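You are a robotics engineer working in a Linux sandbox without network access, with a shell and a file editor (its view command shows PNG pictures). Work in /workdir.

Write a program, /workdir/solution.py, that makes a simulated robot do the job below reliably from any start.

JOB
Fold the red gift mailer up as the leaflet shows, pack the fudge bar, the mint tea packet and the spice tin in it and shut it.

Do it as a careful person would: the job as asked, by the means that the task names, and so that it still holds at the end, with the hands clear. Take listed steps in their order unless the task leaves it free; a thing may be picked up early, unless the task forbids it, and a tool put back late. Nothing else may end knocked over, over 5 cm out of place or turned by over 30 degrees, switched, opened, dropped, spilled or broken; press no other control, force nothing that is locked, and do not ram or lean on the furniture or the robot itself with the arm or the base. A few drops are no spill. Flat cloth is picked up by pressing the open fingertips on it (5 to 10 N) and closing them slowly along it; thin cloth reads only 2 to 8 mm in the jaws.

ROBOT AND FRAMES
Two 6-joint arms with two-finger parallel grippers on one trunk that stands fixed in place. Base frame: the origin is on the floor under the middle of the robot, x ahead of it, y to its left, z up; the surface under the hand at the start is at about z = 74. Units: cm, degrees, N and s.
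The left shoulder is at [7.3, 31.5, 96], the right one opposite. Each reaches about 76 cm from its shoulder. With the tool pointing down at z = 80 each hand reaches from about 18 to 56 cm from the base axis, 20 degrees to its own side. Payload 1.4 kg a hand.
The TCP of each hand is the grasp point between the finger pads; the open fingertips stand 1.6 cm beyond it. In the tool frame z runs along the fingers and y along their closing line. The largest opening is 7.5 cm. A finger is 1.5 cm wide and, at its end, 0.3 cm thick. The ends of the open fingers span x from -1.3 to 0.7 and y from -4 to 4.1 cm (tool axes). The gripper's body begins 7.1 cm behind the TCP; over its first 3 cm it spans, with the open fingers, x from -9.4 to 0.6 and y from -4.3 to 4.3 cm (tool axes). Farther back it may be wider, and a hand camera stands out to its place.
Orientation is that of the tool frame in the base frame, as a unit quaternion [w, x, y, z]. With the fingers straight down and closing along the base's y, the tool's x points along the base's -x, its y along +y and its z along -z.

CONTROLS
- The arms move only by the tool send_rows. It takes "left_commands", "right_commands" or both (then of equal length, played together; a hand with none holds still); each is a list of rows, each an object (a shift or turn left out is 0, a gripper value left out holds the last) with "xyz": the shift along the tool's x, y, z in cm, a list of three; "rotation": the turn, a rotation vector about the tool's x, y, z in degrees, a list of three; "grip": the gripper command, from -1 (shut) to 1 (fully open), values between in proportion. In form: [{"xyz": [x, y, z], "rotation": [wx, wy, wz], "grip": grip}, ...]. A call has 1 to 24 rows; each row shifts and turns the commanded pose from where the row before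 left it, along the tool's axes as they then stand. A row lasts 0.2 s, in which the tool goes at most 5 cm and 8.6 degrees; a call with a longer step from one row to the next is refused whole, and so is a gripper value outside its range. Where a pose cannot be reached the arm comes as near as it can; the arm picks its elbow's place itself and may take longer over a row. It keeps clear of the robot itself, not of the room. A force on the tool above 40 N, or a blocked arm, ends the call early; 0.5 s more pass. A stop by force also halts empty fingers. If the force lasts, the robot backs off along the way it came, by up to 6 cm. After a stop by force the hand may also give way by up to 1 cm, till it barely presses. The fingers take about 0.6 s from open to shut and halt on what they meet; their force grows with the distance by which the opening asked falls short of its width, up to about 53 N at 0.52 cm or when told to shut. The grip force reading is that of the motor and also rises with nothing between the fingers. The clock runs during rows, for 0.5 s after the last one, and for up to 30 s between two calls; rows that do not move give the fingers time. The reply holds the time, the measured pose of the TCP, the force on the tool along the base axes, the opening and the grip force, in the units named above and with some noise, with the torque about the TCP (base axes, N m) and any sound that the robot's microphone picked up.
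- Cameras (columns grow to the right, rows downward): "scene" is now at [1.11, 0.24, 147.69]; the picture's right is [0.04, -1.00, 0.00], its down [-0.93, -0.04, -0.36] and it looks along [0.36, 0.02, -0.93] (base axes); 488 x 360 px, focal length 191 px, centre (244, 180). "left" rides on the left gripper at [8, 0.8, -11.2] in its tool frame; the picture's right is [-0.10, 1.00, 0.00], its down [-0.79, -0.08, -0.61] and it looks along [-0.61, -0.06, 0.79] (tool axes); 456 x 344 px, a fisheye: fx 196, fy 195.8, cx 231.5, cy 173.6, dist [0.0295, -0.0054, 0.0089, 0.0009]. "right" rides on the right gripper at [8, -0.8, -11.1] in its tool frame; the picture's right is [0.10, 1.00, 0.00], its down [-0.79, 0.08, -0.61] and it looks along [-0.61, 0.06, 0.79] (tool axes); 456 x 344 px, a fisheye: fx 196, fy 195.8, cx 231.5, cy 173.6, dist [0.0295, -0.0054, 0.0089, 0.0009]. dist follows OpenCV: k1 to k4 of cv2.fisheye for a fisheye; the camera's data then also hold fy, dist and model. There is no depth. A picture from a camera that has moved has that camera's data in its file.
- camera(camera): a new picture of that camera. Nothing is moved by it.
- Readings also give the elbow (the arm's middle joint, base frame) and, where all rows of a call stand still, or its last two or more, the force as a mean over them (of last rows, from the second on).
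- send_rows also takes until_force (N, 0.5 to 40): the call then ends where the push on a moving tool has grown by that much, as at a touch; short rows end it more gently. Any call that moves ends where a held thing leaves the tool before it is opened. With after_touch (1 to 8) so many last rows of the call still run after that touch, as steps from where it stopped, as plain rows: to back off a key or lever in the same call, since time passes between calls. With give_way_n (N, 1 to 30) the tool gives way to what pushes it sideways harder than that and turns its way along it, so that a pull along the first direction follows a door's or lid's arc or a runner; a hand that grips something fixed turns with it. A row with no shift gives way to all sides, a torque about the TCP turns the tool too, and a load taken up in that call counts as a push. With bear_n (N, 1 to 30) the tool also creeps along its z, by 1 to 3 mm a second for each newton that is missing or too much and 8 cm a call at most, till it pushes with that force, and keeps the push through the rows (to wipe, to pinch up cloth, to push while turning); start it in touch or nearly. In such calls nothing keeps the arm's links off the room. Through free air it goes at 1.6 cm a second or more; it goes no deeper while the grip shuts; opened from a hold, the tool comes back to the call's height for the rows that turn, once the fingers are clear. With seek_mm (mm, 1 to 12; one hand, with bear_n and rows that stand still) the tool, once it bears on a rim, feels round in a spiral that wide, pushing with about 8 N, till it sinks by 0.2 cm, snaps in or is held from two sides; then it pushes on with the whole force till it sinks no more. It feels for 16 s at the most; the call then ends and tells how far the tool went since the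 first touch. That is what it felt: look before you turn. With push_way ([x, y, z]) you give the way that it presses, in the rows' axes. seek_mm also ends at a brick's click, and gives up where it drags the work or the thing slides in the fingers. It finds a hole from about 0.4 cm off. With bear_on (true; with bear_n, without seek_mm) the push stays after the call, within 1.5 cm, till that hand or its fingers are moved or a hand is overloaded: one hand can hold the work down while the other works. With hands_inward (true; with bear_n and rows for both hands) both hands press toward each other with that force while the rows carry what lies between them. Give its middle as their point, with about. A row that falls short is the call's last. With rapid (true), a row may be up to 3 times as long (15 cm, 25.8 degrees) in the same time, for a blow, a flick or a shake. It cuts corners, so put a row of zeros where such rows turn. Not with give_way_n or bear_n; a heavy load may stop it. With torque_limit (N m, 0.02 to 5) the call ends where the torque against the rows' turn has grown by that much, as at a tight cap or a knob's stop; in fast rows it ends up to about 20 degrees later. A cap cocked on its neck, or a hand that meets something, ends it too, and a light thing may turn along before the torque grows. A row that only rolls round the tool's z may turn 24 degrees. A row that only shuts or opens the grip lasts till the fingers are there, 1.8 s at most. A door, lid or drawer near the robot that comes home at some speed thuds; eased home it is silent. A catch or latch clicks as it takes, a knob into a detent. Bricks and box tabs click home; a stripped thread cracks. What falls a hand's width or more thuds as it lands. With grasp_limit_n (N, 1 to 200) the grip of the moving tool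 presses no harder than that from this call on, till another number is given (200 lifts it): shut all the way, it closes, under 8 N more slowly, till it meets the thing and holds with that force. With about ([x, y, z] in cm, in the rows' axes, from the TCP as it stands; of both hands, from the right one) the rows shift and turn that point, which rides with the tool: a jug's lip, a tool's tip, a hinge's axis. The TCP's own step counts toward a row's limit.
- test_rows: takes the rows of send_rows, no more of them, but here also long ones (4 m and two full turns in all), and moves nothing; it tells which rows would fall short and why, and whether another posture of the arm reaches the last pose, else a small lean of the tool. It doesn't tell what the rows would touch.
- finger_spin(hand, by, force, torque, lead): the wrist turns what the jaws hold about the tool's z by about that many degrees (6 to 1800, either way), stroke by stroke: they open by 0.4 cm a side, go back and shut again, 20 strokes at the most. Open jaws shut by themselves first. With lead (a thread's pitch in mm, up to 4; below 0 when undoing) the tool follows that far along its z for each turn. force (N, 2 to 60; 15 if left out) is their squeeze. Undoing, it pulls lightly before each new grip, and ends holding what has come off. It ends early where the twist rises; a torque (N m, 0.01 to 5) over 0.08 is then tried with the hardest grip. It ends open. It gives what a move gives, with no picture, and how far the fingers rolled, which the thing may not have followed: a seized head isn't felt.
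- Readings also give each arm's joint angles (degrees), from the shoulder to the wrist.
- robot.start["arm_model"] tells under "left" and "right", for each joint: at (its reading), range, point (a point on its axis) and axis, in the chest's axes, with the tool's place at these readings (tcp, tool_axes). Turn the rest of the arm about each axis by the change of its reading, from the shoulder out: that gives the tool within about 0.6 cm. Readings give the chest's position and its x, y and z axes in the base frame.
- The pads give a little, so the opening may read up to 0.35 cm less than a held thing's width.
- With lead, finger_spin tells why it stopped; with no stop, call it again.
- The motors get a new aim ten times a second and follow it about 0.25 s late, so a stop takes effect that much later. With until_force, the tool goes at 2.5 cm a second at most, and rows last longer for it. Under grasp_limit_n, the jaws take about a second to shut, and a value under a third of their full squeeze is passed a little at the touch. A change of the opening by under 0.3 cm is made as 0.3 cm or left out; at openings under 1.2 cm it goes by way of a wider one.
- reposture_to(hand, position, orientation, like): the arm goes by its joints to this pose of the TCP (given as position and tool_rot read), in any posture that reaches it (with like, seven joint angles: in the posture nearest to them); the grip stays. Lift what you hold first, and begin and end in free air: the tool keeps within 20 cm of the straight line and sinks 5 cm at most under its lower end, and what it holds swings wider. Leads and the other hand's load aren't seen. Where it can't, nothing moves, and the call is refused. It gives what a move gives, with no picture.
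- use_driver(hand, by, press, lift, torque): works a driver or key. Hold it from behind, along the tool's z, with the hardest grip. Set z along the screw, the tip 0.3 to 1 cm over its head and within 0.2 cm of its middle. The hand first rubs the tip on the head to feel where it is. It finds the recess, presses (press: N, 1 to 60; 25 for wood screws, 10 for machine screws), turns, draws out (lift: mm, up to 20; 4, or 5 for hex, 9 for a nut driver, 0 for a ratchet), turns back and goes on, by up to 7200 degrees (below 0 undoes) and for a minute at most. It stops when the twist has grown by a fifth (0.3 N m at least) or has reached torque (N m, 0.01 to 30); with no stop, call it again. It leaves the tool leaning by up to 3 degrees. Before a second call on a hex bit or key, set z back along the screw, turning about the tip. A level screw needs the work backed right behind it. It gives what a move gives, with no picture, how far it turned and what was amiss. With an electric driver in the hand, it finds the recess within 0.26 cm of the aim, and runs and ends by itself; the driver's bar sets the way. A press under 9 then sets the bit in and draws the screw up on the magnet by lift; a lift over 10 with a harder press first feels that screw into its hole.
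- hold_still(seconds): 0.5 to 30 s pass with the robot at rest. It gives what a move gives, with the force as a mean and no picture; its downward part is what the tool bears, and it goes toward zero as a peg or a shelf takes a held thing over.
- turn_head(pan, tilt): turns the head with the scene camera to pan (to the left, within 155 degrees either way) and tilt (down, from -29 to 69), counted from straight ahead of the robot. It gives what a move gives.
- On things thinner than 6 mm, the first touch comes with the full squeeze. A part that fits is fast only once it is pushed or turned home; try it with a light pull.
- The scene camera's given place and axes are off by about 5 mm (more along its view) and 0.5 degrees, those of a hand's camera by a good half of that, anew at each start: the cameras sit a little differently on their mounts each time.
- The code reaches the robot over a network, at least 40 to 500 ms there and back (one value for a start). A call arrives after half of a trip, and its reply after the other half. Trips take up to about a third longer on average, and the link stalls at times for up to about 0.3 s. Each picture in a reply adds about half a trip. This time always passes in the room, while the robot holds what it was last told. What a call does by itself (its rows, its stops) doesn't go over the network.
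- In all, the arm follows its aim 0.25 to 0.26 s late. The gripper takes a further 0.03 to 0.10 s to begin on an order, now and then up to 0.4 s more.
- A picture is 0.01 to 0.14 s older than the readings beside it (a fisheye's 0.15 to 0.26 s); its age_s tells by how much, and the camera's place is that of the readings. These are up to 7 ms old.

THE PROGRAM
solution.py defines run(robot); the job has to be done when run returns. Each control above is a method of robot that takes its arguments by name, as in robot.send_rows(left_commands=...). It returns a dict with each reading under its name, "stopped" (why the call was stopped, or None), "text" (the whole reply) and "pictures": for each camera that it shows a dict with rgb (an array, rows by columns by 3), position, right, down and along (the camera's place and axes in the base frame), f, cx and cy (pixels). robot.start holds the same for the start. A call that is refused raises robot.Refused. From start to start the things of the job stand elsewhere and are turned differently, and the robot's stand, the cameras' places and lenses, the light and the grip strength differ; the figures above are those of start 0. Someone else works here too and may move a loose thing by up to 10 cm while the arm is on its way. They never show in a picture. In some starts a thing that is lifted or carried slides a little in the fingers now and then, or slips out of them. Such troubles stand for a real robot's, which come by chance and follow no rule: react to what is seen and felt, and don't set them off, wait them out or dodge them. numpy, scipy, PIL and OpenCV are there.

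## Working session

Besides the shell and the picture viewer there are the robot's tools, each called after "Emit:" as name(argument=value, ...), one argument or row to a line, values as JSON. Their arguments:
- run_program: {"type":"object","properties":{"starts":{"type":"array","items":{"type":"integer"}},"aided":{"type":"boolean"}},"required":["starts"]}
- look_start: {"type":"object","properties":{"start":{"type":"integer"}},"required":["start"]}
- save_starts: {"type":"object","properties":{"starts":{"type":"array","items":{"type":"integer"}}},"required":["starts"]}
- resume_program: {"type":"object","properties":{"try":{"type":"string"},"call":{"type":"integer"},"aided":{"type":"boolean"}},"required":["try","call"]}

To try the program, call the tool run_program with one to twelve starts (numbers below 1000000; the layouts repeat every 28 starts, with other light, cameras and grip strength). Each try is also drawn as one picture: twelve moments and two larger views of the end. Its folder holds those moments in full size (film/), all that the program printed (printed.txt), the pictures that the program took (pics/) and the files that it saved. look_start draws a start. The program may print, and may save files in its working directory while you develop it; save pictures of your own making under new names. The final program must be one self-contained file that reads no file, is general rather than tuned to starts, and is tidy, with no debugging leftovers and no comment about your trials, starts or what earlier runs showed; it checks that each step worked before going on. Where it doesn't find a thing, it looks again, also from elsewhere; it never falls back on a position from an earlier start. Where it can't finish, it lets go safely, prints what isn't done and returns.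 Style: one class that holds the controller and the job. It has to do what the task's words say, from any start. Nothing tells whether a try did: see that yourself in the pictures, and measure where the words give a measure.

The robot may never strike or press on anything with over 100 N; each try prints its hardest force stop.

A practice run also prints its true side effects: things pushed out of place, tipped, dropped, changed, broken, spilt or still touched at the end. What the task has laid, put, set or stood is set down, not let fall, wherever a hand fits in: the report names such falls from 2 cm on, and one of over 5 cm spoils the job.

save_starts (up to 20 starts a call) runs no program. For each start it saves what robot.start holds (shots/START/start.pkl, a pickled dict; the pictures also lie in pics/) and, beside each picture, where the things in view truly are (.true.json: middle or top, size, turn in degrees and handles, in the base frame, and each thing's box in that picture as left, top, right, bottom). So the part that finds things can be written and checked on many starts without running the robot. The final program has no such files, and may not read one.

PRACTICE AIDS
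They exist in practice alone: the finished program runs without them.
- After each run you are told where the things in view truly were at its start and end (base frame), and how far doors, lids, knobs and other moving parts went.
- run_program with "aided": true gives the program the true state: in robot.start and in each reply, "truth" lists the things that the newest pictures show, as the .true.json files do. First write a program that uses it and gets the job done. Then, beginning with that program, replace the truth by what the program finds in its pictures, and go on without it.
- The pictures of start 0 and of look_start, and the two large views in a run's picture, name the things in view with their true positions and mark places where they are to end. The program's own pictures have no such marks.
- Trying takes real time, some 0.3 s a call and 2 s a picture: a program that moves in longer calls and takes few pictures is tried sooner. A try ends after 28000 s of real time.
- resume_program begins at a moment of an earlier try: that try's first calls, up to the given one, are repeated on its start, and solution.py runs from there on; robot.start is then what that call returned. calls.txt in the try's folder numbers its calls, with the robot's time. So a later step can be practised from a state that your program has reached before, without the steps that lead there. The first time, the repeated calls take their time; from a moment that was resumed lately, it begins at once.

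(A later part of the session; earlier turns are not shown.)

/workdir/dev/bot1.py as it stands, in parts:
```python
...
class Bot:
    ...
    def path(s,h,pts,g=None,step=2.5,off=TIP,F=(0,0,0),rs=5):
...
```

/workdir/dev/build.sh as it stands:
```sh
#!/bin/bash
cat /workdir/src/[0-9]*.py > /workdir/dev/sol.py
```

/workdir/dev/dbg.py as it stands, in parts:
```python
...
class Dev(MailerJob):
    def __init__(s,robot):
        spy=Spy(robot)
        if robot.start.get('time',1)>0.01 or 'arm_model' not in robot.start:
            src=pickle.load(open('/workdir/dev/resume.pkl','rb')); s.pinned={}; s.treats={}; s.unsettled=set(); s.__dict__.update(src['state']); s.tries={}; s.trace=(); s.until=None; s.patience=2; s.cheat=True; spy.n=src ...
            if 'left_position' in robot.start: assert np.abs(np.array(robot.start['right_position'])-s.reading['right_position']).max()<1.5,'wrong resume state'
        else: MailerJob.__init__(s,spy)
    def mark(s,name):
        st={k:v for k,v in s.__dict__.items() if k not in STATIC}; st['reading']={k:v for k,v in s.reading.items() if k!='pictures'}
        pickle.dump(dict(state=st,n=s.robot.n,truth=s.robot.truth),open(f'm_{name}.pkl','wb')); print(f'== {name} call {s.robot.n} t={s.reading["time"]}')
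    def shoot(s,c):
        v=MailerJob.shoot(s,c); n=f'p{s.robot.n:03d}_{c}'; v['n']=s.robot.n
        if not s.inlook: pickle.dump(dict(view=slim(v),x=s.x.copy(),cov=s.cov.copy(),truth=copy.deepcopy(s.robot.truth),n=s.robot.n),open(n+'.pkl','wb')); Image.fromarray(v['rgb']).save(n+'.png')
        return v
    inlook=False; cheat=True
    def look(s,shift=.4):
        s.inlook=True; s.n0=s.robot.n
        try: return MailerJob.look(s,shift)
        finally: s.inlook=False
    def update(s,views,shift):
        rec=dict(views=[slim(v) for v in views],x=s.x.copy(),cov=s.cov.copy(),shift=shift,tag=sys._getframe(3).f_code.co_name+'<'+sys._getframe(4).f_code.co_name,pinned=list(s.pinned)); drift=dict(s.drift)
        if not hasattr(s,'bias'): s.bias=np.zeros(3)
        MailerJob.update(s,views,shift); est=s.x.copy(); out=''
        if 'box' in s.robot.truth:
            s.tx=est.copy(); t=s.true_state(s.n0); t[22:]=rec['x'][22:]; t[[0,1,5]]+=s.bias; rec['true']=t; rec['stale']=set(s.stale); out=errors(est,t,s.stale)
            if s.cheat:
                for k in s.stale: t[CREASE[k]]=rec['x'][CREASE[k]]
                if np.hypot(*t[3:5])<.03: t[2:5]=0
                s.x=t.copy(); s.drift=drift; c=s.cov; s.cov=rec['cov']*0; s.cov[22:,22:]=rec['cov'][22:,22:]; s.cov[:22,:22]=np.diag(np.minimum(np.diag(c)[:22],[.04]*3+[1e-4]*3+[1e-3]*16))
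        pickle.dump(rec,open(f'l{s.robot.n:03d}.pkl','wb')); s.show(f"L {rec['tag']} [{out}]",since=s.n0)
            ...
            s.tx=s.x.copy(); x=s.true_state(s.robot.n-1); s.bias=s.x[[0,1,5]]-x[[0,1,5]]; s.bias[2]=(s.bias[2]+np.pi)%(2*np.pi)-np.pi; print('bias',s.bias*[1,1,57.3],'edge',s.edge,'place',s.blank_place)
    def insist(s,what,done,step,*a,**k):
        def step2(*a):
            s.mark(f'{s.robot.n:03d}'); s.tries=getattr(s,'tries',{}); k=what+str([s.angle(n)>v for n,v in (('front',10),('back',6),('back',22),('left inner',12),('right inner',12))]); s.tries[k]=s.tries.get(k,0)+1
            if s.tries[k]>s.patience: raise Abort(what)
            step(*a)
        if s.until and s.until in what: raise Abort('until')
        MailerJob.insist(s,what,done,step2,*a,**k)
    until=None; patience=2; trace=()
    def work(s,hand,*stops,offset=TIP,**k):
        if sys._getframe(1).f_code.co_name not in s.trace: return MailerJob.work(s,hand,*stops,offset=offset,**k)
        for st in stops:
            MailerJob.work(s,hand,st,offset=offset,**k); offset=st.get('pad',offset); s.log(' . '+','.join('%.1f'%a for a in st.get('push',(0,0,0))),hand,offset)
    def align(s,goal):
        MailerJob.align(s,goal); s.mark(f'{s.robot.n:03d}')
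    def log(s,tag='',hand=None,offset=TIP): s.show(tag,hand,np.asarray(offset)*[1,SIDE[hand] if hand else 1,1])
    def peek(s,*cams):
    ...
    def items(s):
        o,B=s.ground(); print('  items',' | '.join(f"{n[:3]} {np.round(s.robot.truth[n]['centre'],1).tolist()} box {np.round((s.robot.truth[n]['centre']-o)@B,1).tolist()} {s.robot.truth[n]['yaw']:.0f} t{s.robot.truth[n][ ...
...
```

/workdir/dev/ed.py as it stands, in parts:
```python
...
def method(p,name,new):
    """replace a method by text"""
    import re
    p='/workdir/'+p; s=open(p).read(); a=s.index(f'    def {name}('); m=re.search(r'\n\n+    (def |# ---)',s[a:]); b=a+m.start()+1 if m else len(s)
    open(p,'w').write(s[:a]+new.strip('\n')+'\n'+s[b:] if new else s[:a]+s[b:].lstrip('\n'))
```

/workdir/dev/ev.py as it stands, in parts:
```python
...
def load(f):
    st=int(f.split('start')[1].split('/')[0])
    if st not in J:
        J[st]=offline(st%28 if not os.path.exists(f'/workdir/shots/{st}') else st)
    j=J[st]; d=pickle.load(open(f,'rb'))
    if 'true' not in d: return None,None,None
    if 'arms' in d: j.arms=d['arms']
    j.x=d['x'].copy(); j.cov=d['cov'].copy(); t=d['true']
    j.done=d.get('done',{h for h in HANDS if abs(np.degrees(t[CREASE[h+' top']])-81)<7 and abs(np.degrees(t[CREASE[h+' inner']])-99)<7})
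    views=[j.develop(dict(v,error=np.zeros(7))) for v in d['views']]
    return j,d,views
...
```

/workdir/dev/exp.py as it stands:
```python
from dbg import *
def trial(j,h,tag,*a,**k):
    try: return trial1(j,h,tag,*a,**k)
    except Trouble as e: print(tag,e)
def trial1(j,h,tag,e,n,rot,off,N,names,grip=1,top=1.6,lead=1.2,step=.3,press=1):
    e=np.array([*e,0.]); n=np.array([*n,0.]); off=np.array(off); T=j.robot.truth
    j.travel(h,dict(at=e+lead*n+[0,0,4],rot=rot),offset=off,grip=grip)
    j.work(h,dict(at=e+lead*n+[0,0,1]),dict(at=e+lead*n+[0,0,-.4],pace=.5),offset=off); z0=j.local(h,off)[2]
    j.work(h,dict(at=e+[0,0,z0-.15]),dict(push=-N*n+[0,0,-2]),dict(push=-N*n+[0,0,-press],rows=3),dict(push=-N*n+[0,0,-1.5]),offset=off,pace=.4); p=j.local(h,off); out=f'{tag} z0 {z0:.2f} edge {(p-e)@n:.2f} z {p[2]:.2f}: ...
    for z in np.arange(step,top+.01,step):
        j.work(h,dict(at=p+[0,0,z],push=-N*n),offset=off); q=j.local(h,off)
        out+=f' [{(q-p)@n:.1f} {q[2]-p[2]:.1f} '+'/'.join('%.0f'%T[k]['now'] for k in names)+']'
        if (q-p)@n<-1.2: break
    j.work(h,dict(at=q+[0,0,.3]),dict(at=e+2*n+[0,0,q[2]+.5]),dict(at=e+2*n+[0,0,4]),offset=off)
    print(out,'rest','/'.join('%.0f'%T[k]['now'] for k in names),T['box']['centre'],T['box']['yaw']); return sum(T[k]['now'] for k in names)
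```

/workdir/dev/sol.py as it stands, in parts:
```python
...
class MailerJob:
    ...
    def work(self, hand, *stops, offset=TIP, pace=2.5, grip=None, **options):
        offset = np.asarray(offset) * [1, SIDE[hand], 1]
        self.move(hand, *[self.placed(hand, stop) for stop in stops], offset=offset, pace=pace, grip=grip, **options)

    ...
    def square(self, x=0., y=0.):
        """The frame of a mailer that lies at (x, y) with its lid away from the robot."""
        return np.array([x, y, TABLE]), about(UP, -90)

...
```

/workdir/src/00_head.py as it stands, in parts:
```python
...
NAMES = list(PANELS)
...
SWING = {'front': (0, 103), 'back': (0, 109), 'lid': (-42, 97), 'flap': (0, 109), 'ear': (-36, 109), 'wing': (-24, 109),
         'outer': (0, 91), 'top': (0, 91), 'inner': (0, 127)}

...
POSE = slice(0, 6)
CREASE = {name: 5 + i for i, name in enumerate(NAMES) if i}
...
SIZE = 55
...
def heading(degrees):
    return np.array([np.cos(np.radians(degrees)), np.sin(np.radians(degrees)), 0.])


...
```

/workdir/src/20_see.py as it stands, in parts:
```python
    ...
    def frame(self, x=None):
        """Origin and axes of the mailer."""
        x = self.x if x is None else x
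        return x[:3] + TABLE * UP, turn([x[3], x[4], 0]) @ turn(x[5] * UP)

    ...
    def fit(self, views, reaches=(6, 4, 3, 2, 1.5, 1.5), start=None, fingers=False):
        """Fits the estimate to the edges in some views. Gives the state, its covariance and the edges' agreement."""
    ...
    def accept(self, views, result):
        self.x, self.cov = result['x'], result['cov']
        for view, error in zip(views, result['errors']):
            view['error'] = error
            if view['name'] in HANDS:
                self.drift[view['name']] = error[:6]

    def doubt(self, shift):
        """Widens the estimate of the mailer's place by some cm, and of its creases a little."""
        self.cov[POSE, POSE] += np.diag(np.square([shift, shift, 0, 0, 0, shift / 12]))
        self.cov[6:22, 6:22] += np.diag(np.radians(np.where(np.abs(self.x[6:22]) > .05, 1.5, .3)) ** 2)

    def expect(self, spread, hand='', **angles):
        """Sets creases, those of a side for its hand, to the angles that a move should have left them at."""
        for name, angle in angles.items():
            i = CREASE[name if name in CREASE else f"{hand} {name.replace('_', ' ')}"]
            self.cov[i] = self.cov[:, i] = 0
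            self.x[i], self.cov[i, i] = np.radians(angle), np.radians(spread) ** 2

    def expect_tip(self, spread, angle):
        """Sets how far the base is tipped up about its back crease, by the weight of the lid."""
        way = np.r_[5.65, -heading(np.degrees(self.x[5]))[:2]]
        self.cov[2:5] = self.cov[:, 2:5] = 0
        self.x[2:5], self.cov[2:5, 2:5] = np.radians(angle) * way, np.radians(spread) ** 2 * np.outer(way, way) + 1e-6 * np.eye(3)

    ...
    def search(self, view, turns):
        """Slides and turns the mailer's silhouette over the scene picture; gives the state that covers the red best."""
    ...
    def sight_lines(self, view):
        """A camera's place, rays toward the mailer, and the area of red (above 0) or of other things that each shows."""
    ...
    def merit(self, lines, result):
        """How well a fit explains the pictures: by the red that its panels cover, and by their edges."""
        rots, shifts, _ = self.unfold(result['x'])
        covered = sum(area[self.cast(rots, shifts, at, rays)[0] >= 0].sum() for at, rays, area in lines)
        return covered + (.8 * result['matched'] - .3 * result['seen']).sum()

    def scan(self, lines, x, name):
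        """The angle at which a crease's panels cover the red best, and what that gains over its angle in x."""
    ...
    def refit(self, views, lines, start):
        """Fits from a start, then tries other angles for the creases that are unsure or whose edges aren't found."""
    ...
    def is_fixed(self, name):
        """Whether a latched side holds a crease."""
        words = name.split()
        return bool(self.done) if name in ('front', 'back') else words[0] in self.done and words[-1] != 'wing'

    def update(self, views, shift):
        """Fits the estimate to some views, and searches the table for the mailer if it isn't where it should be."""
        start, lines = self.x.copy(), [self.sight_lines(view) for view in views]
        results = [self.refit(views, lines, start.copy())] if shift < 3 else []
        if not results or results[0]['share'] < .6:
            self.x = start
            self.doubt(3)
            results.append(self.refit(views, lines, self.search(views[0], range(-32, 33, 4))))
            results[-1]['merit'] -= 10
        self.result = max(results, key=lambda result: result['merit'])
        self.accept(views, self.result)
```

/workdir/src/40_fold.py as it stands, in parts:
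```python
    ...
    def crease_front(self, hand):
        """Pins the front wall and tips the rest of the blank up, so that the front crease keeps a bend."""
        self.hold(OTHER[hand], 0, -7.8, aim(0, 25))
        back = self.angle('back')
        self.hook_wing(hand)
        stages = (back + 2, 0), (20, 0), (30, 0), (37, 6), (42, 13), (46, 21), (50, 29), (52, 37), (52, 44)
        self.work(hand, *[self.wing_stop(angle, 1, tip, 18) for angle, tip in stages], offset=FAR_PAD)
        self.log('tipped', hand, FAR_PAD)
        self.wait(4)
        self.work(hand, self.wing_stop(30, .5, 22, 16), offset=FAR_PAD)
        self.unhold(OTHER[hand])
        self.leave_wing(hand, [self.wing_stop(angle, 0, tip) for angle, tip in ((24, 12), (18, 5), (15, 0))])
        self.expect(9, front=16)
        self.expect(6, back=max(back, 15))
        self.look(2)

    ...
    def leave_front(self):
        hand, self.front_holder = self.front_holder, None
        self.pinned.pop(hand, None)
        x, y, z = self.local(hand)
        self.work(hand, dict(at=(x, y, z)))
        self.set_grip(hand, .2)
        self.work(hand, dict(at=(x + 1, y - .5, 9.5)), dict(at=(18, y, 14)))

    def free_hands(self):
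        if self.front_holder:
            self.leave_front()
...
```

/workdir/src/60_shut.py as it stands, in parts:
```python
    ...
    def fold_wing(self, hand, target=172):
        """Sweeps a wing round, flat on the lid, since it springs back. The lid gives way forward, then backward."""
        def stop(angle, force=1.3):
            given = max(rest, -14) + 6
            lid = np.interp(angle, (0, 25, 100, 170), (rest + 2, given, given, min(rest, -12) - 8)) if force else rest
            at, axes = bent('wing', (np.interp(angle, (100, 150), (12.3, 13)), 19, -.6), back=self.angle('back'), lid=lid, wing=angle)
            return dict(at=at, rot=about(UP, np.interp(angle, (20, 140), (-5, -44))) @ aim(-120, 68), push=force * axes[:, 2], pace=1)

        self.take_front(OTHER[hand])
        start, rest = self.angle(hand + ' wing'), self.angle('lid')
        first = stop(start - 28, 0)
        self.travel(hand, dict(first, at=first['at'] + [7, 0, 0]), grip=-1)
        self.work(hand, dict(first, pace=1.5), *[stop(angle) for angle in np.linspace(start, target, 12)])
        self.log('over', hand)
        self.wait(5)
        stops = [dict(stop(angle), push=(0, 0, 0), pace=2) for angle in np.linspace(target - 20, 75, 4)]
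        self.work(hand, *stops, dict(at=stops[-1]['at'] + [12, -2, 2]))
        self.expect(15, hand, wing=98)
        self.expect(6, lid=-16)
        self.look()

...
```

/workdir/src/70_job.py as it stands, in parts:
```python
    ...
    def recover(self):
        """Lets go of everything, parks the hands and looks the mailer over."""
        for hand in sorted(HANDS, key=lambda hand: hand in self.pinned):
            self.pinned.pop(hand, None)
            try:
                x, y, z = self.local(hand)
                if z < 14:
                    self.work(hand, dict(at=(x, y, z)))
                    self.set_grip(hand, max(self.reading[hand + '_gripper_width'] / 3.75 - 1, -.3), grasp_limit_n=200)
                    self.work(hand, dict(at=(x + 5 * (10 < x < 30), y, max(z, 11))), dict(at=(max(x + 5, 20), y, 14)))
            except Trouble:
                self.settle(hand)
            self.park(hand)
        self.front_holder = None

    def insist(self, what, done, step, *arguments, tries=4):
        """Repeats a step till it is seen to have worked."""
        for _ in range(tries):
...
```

```bash
cd /workdir; cat src/25_table.py src/35_push.py; grep -n "expect_tip" src/*.py
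```

```text
    # ---------------------------------------------------------------- the table, the leaflet and the treats

    def survey(self, view):
        """Finds the table's near edge as a line x = a + b y, and the leaflet's outline on the table."""
        ys = np.arange(-50, 50.1)
        a, b = np.meshgrid(np.arange(16, 40, .25), np.linspace(-.08, .08, 17))
        lines = np.stack(np.broadcast_arrays(a[..., None] + b[..., None] * ys, ys, TABLE), -1)
        inner, outer = (self.pixels(view, lines + [step, 0, 0]) for step in (.8, -.8))
        wood = np.hypot(sample(view['warm'], inner), sample(view['yellow'], inner)) < .15
        steps = np.clip(sample(view['light'], inner) - sample(view['light'], outer), -.2, .5) * wood * sample(view['clear'], outer)
        best = steps.sum(2).argmax()
        self.edge = np.array([a.flat[best], b.flat[best]])
        grid = self.table_grid(.5, 0)
        pixel = self.pixels(view, grid)
        paper = (sample(view['warm'] + view['yellow'], pixel) < -.27) & (sample(view['clear'], pixel) > 0)
        paper &= (grid[..., 0] > self.edge[0] + 30) & (np.abs(grid[..., 1]) < 48)
        _, labels, stats, _ = cv2.connectedComponentsWithStats(paper.astype(np.uint8))
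        large = np.isin(labels, 1 + np.flatnonzero(stats[1:, cv2.CC_STAT_AREA] > 300))
        outline = cv2.convexHull(np.argwhere(large.T).astype(np.int32)) if large.any() else np.array([[-1, -1]])
        inside = cv2.fillConvexPoly(np.zeros(large.shape, np.uint8), outline, 1)
        self.leaflet_map = cv2.distanceTransform(1 - inside, cv2.DIST_L2, 5) / 2

    def from_leaflet(self, points):
        cells = np.clip((points[..., :2] - [5, -70]) * 2, 0, [179, 279]).astype(int)
        return self.leaflet_map[cells[..., 1], cells[..., 0]]

    def from_edge(self, points):
        return points[..., 0] - self.edge[0] - self.edge[1] * points[..., 1]

    def match_treat(self, view, name, grid, yaws):
        """Slides a treat's shape over its colour on a grid of places; gives the best score and (x, y, yaw)."""
        pixel, cell = self.pixels(view, grid), grid[0, 1, 0] - grid[0, 0, 0]
        warm, yellow, clear = (sample(view[key], pixel) for key in ('warm', 'yellow', 'clear'))
        wood = (clear > 0) & (np.hypot(warm, yellow) < .25)
        if wood.any():
            warm, yellow = warm - np.median(warm[wood]), yellow - np.median(yellow[wood])
        green = np.clip(-warm / .3 - .3, 0, 1) * (yellow > -.2)
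        if name == 'mint tea packet':
            colour = green
        elif name == 'fudge bar':
            colour = np.clip(-(warm + yellow) / .16 - .4, 0, 1) * (warm > -.27)
        else:
            colour = np.clip(yellow / .4, -.2, 1) * (np.abs(warm) < .15)
        blot = np.ones((1 + 2 * round(.4 / cell),) * 2, np.uint8)
        colour = cv2.morphologyEx((colour * clear).astype(np.float32), cv2.MORPH_CLOSE, blot)
        reach = round(6.5 / cell)
        places = np.stack(np.meshgrid(*[np.arange(-reach, reach + 1) * cell] * 2), -1)
        ray = (grid.mean((0, 1)) - self.place_camera(view)[0])
        allowed = (self.from_leaflet(grid) > 2) & (self.from_edge(grid) > -1) & (np.abs(grid[..., 1]) < 60)
        best = 0., None
        for yaw in yaws:
            if name == 'spice tin':
                outside = np.linalg.norm(places, axis=-1) - 1.7
            else:
                levels = np.linspace(-THICK, 0, 5)[:, None, None, None]
                outside = (np.abs((places + levels * ray[:2] / ray[2]) @ about(UP, yaw)[:2, :2]) - TREATS[name]).max(-1).min(0)
            inner, ring = np.clip(.5 - outside / cell, 0, 1), np.clip(.5 - (outside - 1.2) / cell, 0, 1)
            shape = inner / inner.sum() - (ring - inner) / (ring - inner).sum()
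            scores = cv2.filter2D(colour, -1, shape.astype(np.float32), borderType=cv2.BORDER_REPLICATE) * allowed
            if scores.max() > best[0]:
                best = scores.max(), np.array([*grid.reshape(-1, 3)[scores.argmax(), :2], yaw])
        return best

    def find_treat(self, view, name, near=None, reach=5.):
        """Where a view shows a treat on the table, anywhere or near a place, or None."""
        def patch(middle, reach, cell):
            steps = np.arange(-reach, reach + cell / 2, cell)
            return np.stack(np.broadcast_arrays(middle[0] + steps, middle[1] + steps[:, None], TABLE + THICK), -1)

        grid = self.table_grid(.5, THICK) if near is None else patch(near, reach + 6, .5)
        yaws = np.zeros(1) if name == 'spice tin' else np.arange(0, 180, 15.)
        place = self.match_treat(view, name, grid, yaws)[1]
        if place is None:
            return None
        score, place = self.match_treat(view, name, patch(place, 8, .15), place[2] + (yaws - yaws.mean()) / 7)
        self.score = score
        return place if score > (.33 if name == 'spice tin' else .5) else None

    def shows_packed(self, view, name):
        """Whether a view shows a patch of a treat's tint inside the box."""
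        origin, axes = self.ground()
        places = np.stack(np.broadcast_arrays(np.arange(-8, 8, .25), np.arange(-3, 5.5, .25)[:, None], 3), -1)
        pixel = self.pixels(view, origin + places @ axes.T)
        warm, yellow = PACKED_TINTS[name]
        near = np.hypot(sample(view['warm'], pixel) - warm, sample(view['yellow'], pixel) - yellow) < .24
        return cv2.erode(near.astype(np.uint8), np.ones((6, 6), np.uint8)).sum() > 4

    # ---------------------------------------------------------------- pushing the blank into place

    def outline(self):
        """Points round the flat blank, as complex numbers."""
        half = np.array([4 - 13j, 11.6 - 12.5j, 14 - 11j, 24.2 - 5j, 24.2, 24.2 + 5j, 14 + 11j, 14.3 + 21.2j, 7.3 + 29.3j, 3 + 30.6j])
        return np.r_[half, -half.conj()]

    def look_up(self, values, places):
        """Reads a map on the half-centimetre table grid at complex places."""
        return values[np.clip(2 * places.imag + 140, 0, 279).astype(int), np.clip(2 * places.real - 10, 0, 179).astype(int)]

    def work_place(self):
        """The pose (place, yaw) nearest to the best one that leaves room between the table's edge and the leaflet."""
        x, y, yaw = np.meshgrid(np.arange(35.5, 44, .5), np.arange(-6, 6.1), [-90, -94, -98])
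        corners = (x + 1j * y)[..., None] + np.exp(1j * np.radians(yaw))[..., None] * self.outline()
        cost = (np.abs(x - 39) + .2 * np.abs(y) + .1 * (-90 - yaw) + 5 * np.maximum(x - 39.5 + (yaw + 90) / 2.5, 0)
                + 3 * np.maximum(self.edge[0] + 10.5 - x, 0) + 3 * np.maximum(2 - self.look_up(self.leaflet_map, corners).min(-1), 0))
        best = cost.argmin()
        return x.flat[best] + 1j * y.flat[best], np.radians(yaw.flat[best])

    def misplaced(self, place, yaw, goal, slack=1.):
        """How many cm the blank has to go till it is near enough to a goal."""
        off, swing = place - goal[0], (yaw - goal[1] + np.pi) % (2 * np.pi) - np.pi
        return (np.hypot(np.maximum(np.abs(off.real) - slack, 0), np.maximum(np.abs(off.imag) - 2 * slack, 0))
                + SLIDE_RADIUS * np.maximum(np.abs(swing) - np.radians(2.5) * slack, 0))

    def slide(self, contact, force, length):
        """The blank's shift and turn in its own frame, when a finger at a contact pushes it for some length."""
        spin = ((contact - SLIDE_CENTRE).conj() * force).imag / SLIDE_RADIUS ** 2
        length = length / np.abs(force + 1j * spin * (contact - SLIDE_CENTRE))
        angle = spin * length
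        return (force - 1j * spin * SLIDE_CENTRE) * length * np.exp(.5j * angle) * np.sinc(angle / (2 * np.pi)), angle

    def plan_pushes(self, goal, obstacles=(), sides_only=False, failed=()):
        """Beam search for strokes (hand, contact, inward, force, length, place, yaw) that bring the blank to a goal."""
        grid = self.table_grid(.5, 0)
        places = grid[..., 0] + 1j * grid[..., 1]
        free = np.min([np.abs(places - complex(*at[:2])) for at in obstacles] + [np.full(places.shape, 99.)], 0)
        card_cost = 8 * np.maximum(2 - self.leaflet_map, 0) + 8 * np.maximum(12 - grid[..., 0], 0) + 4 * np.maximum(5.5 - free, 0)
        barred = (self.from_edge(grid) < 2) | (grid[..., 0] < 26) | (self.leaflet_map < 6) | (free < 6.5)

        def finger_cost(hand, at, way):
            out = at - complex(*self.arms[hand]['points'][0, :2])
            too_far = np.abs(out) + 6 * np.clip(.5 + (way * out.conj()).real / np.abs(out), 0, 1.2) > 59
            return 999 * (too_far | self.look_up(barred, at)) + .1 * np.maximum(SIDE[hand] * at.imag, 0)

        spots = [(complex(side * x, y), np.exp(1j * np.radians(90 + side * (way - 90))), np.exp(1j * np.radians(slant)))
                 for (x, y), way in PUSH_PLACES for side in (1, -1) for slant in (-10, 0, 10) if x > 20 or not sides_only]
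        contact, inward, slant = np.array(spots).T[..., None]
        lengths = np.array([1, 2, 3.5, 6, 9, 13])
        effort = 3 + .1 * lengths + sum(5 * (np.abs(contact - spot) < 3) for spot in failed) + np.zeros(contact.shape)
        shift, spin = self.slide(contact, inward * slant, lengths)
        place, yaw, spent, plans = np.array([complex(*self.x[:2])]), self.x[5:6], np.zeros(1), [[]]
        for _ in range(14):
            facing = np.exp(1j * yaw)[:, None, None]
            to_place, to_yaw = place[:, None, None] + facing * shift, yaw[:, None, None] + spin
            to_facing = np.exp(1j * to_yaw)
            landing = place[:, None, None] + facing * (contact - 2 * inward)
            by_hand = np.array([np.maximum(finger_cost(hand, to_place + to_facing * contact, to_facing * inward),
                                           finger_cost(hand, landing, facing * inward)) for hand in HANDS])
            by_hand = np.maximum.accumulate(by_hand, -1)
            middle = to_place + to_facing * SLIDE_CENTRE
            strain = (self.look_up(card_cost, to_place[..., None] + to_facing[..., None] * self.outline()).max(-1)
                      + 8 * np.maximum(self.edge[0] + 8 - middle.real, 0))
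            cost = spent[:, None, None] + effort + by_hand.min(0) + np.maximum.accumulate(strain, -1)
            left = self.misplaced(to_place, to_yaw, goal, .5)
            order = np.argsort(cost + left + 3 * (left > 0), None)[:6000]
            cells = np.round([middle.real.flat[order] / 1.5, middle.imag.flat[order] / 1.5, to_yaw.flat[order] * 10])
            order = order[np.sort(np.unique(cells, axis=1, return_index=True)[1])[:100]]
            plans = [plans[i] + [(HANDS[by_hand[:, i, k, n].argmin()], contact[k, 0], inward[k, 0], (inward * slant)[k, 0], lengths[n],
                                  to_place[i, k, n], to_yaw[i, k, n])] for i, k, n in zip(*np.unravel_index(order, cost.shape))]
            place, yaw, spent = to_place.flat[order], to_yaw.flat[order], cost.flat[order]
            if left.flat[order[0]] == 0:
                break
        self.plan_cost = spent[0], left.flat[order[0]]
        return plans[0]

    def stroke(self, hand, contact, inward, force, length):
        """Sets the shut fingers on the table beside the blank and pushes it along an arc."""
        def stop(at, height=0., **more):
            return dict(at=np.array([at.real, at.imag, TABLE + height]), rot=rot, **more)

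        shift, spin = self.slide(contact, force, np.linspace(0, length, 2 + int(length / 3)))
        path = np.r_[contact - 2 * inward, shift + np.exp(1j * spin) * (contact - .5 * inward)]
        path = complex(*self.x[:2]) + np.exp(1j * self.x[5]) * path
        ways, ahead = np.exp(1j * np.angle(np.diff(path))), np.degrees(np.angle(path[-1] - path[0]))
        options = []
        for aside in range(-90, 91, 30):
            for lean, forward in ((32, 0), (32, 12), (20, 12), (20, 24), (10, 24)):
                rot = about(heading(ahead + 90), forward) @ leaning(ahead + aside, lean)
                q = self.posture(hand, **stop(path[1]))
                if q is not None:
                    sinking = self.compliance(hand, q, NOSE)[2]
                    jamming = sinking @ heading(ahead) / sinking[2]
                    options.append((max(jamming, -.3) + .2 * abs(q[5]) + .005 * forward, len(options), rot))
        for cost, _, rot in sorted(options):
            if all(self.can_reach(hand, **stop(at, height)) for at in path[[0, -1]] for height in (0, 8)):
                break
        else:
            return
        self.reach(hand, stop(path[0], 8), offset=NOSE, grip=-1)
        self.move(hand, stop(path[0], 1), stop(path[0], pace=.5), dict(push=-3 * UP, rows=2),
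                  *[stop(at, pace=.8, push=(1.2 * way.real, 1.2 * way.imag, -3)) for at, way in zip(path[1:], ways)], offset=NOSE)
        self.log(f'pushed {np.degrees(np.arctan2(rot[1, 0], rot[0, 0])) - ahead:.0f} {cost:.2f}', hand, NOSE)
        lag = ((path[-1] - complex(*self.point(hand, NOSE)[:2])) / ways[-1]).real
        if lag > .4:
            self.move(hand, stop(path[-1] + min(lag, 2) * ways[-1], pace=.5, push=self.force[hand]), offset=NOSE)
            self.log('more', hand, NOSE)
        self.move(hand, stop(path[-1] - .7 * ways[-1], .3, pace=.7), stop(path[-1] - ways[-1], 8), offset=NOSE)

    def align(self, goal):
        """Pushes the blank, stroke by stroke, till it lies at a goal. Once it is creased, its sides alone are pushed."""
        hand, failed = None, []
        for count in range(24):
            if self.misplaced(complex(*self.x[:2]), self.x[5], goal, 1 + .05 * count) == 0:
                return self.park(*HANDS)
            plan = self.plan_pushes(goal, self.treats.values(), self.angle('back') > 5, failed)
            *push, place, yaw = plan[0]
            if hand not in (None, push[0]):
                self.park(hand)
            hand, before = push[0], self.x[[0, 1, 5]]
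            self.log(f'plan {len(plan)} {np.round(self.plan_cost, 1)} {hand} {push[1]:.1f} {push[4]} to {place:.1f} {np.degrees(yaw):.0f}')
            self.stroke(*push)
            self.x[[0, 1, 5]] = place.real, place.imag, yaw
            self.look(3)
            if np.abs((self.x[[0, 1, 5]] - before) * [1, 1, SLIDE_RADIUS]).max() < .15 * push[4]:
                failed.append(push[1])
        raise Trouble('the blank does not go where it is pushed')
src/20_see.py:286:    def expect_tip(self, spread, angle):
src/40_fold.py:11:        self.expect_tip(0, 0)
src/40_fold.py:26:        self.expect_tip(8, .85 * self.angle('back') * (self.angle('back') < 45))
```

```bash
cd /workdir; cat > /tmp/e1.py <<'EOF'
import sys; sys.path.insert(0,'/workdir/dev'); from ed import *
method('src/20_see.py','doubt','''    def doubt(self, shift, bend=1.5):
        """Widens the estimate of the mailer's place by some cm, and of its loose creases by some degrees."""
        self.cov[POSE, POSE] += np.diag(np.square([shift, shift, 0, 0, 0, shift / 12]))
        for name, i in CREASE.items():
            self.cov[i, i] += np.radians(bend if abs(self.angle(name)) > 3 and not self.is_fixed(name) else .3) ** 2
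''')
method('src/20_see.py','expect_tip','''    def expect_tip(self, tipped):
        """Sets the base flat on the table, or tipped up about its back crease with the back wall flat instead."""
        origin, axes = self.frame()
        hinge, way = origin + axes @ [0, 5.65, 0], np.r_[5.65, -heading(np.degrees(self.x[5]))[:2]] * tipped
        link = np.eye(SIZE)
        link[2:5] = np.outer(way, link[CREASE['back']])
        self.x, self.cov = link @ self.x, link @ self.cov @ link.T
        self.x[:3] = np.r_[hinge[:2], 0] - self.frame()[1] @ [0, 5.65, 0]
        self.cov[2:5, 2:5] += np.radians(2) ** 2 * np.outer(way, way) + 1e-6 * np.eye(3)
''')
method('src/20_see.py','refit','''    def refit(self, views, lines, tipped):
        """Fits the estimate, then tries other angles for the creases that are unsure or whose edges aren't found."""
        spreads, tried = np.degrees(np.sqrt(np.diag(self.cov))), {'back'} if tipped else set()
        best = self.fit(views)
        best['merit'] = self.merit(lines, best)
        for _ in range(4):
            missed = (best['seen'] - 1.6 * best['matched']) @ self.moved_by
            names = [name for i, name in enumerate(NAMES) if name.split()[-1] in SWING and name not in tried
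                     and not self.is_fixed(name) and (missed[i] > 2 or spreads[CREASE[name]] > 4.5)]
            gain, angle, name = max([(*self.scan(lines, best['x'], name), name) for name in names] + [(0, 0, '')])
            if gain < 3:
                break
            tried.add(name)
            kept = self.x.copy(), self.cov.copy()
            self.expect(8, **{name: np.degrees(angle)})
            other = self.fit(views)
            other['merit'] = self.merit(lines, other)
            if other['merit'] > best['merit'] + 3:
                best = other
            else:
                self.x, self.cov = kept
        return best
''')
method('src/20_see.py','update','''    def update(self, views, shift):
        """Fits the estimate to some views, and searches the table for the mailer if it isn't where it should be."""
        prior, lines, results = (self.x, self.cov), [self.sight_lines(view) for view in views], []
        may_tip = not self.pinned and 6 < self.angle('back') < 55
        for searching in (False, True)[shift >= 3:]:
            for tipped in (False, True)[:1 + may_tip]:
                self.x, self.cov = prior
                self.expect_tip(tipped)
                if searching:
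                    self.doubt(3, 0)
                    self.x = self.search(views[0], range(-32, 33, 4))
                results.append(self.refit(views, lines, tipped))
                results[-1]['merit'] -= 10 * searching
            self.result = max(results, key=lambda result: result['merit'])
            if self.result['share'] > .6:
                break
        self.accept(views, self.result)
''')
sub('src/00_head.py',"""'outer': (0, 91), 'top': (0, 91), 'inner': (0, 127)}""","""'outer': (0, 91), 'inner': (0, 181)}""")
sub('src/40_fold.py',"""        self.expect_tip(0, 0)
        before""","""        self.expect_tip(False)
        before""","""        self.expect_tip(8, .85 * self.angle('back') * (self.angle('back') < 45))
""","","""        self.expect(9, front=16)
        self.expect(6, back=max(back, 15))
""","""        self.expect(6, front=14, back=28)
""","""        self.work(hand, dict(at=(x + 1, y - .5, 9.5)), dict(at=(18, y, 14)))
""","""        self.work(hand, dict(at=(x + 1, y - .5, 9.5)), dict(at=(18, y, 14)))
        if not self.done:
            self.expect(6, front=80)
""")
sub('src/60_shut.py',"self.expect(6, lid=-16)","self.expect(6, lid=min(rest, -22))")
sub('src/70_job.py',"""        self.front_holder = None

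    def insist""","""        self.front_holder = None
        self.doubt(0, 7)

    def insist""")
EOF
python3 /tmp/e1.py; bash dev/build.sh; cd dev
python3 - <<'EOF'
import re
s=open('ev.py').read()
s=s.replace("    views=[j.develop","    j.pinned=dict.fromkeys(d.get('pinned',['x']))\n    if 'crease_front' in d['tag'].split('<')[0]: j.expect(6,front=14,back=28)\n    views=[j.develop")
open('ev.py','w').write(s)
EOF
(OMP_NUM_THREADS=1 python3 ev.py "080 081" 'crease_front|insist|align|place_blank|hold' > /tmp/a.txt &  OMP_NUM_THREADS=1 python3 ev.py "087 089" > /tmp/b.txt; wait); cut -c1-150 /tmp/a.txt /tmp/b.txt
```

```text
080s0 181 insist<insist 1 0.96 0.5s [tip15 front+8 back-7] -> [front+8 back-6]
080s0 186 hold<crease_front 2 0.87 0.1s [front-8 back+7] -> [front-6]
080s0 203 insist<insist 1 0.96 0.5s [tip15 front+9 back-8] -> [front+8 back-7]
081s0 203 insist<insist 1 0.81 1.4s [4.3,6.7,-35.9 back+10 lid-45] -> [-0.5,0.1,0.5 back+8 lid-7]
081s0 250 align<align 1 0.79 0.4s [] -> [front+28]
081s0 263 align<align 1 0.95 0.4s [] -> [-0.4,0.1,0.0]
081s0 286 hold<fold_front 2 0.86 0.2s [] -> [rbe-7 rw-22]
081s0 302 hold<raise_back 3 0.73 0.4s [] -> [rfe-8]
081s0 320 hold<raise_back 3 0.75 0.2s [] -> [rfe-5]
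087s0 368 fold_ear<step2 3 0.87 0.1s [] -> [lbe+10]
087s0 436 bend_flap<step2 3 0.77 0.2s [] -> [flap+5]
087s0 463 pack<step2 1 0.77 0.0s [lid-8] -> [back+5 lid-7]
087s0 480 pack<step2 2 0.78 0.1s [lid+8] -> [lid+6]
087s0 486 pack<step2 1 0.75 0.0s [lid-8] -> [back+5 lid-7]
087s0 503 pack<step2 2 0.71 0.1s [lid+8] -> [lid+6]
087s0 509 pack<step2 1 0.75 0.0s [lid-8] -> [back+5 lid-7]
087s0 513 take_front<fold_wing 2 0.67 0.1s [lid+8] -> [lid+8]
087s0 528 fold_wing<step2 3 0.66 0.2s [lid+11] -> [lid+9 lw+7]
087s0 551 fold_wing<step2 3 0.63 0.2s [lid+11] -> [lid+8]
087s0 558 right_lid<close_lid 3 0.56 0.5s [0.3,0.3,2.9 lid+12] -> [lid+6]
087s0 571 insist<insist 1 0.80 0.1s [0.3,0.2,2.0] -> [lid+4]
087s0 589 right_lid<close_lid 3 0.63 0.2s [0.3,0.2,2.0 lid+11] -> [lid+6]
089s1 221 fold_front<raise_front 3 0.80 0.6s [-1.0,-0.7,6.1] -> [front-6]
089s1 265 fold_ear<step2 3 0.79 0.2s [back+14 rbe-9] -> [rbe-6]
089s1 284 crease_side<close_side 3 0.89 0.3s [] -> [lfe-4]
089s1 298 straighten_back<close_ 3 0.79 0.5s [-0.2,-0.3,-1.6 back+11] -> [lfe-6]
089s1 329 latch_side<close_side 3 0.90 0.4s [back+8 rbe-12 ro+38 rt+43 ri+26] -> [rbe-12 rt+39 ri-41]
089s1 336 open_wing<close_side 3 0.82 0.3s [back+14 rw-6] -> [lfe-5]
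089s1 345 insist<insist 1 0.88 0.1s [front+12] -> [front+12]
089s22 135 crease_front<raise_fro 3 0.62 3.9s [1.5,-0.9,3.9 tip16] -> [-0.2,0.5,-1.9 tip4 rbe-6]
```

```bash
cd /workdir; sed -i 's/s.cheat=True; spy/s.cheat=False; spy/; s/inlook=False; cheat=True/inlook=False; cheat=False/; s/until=None; patience=2/until=None; patience=3/; s/s.patience=2;/s.patience=3;/' dev/dbg.py; sed -i "s/pinned=list(s.pinned));/pinned=list(s.pinned),done=set(s.done),arms=s.arms);/" dev/dbg.py; grep -n "cheat=" dev/dbg.py | cut -c1-60; cat solution.py; free -m
```

```text
44:            src=pickle.load(open('/workdir/dev/resume.pkl
54:    inlook=False; cheat=False
import sys; sys.path.insert(0,'/workdir/dev')
from exp import *
def job(j): j.do_job()
def run(robot): main(robot,job)
               total        used        free      shared  buff/cache   available
Mem:            3984         381        3425          13         408        3603
Swap:              0           0           0
```

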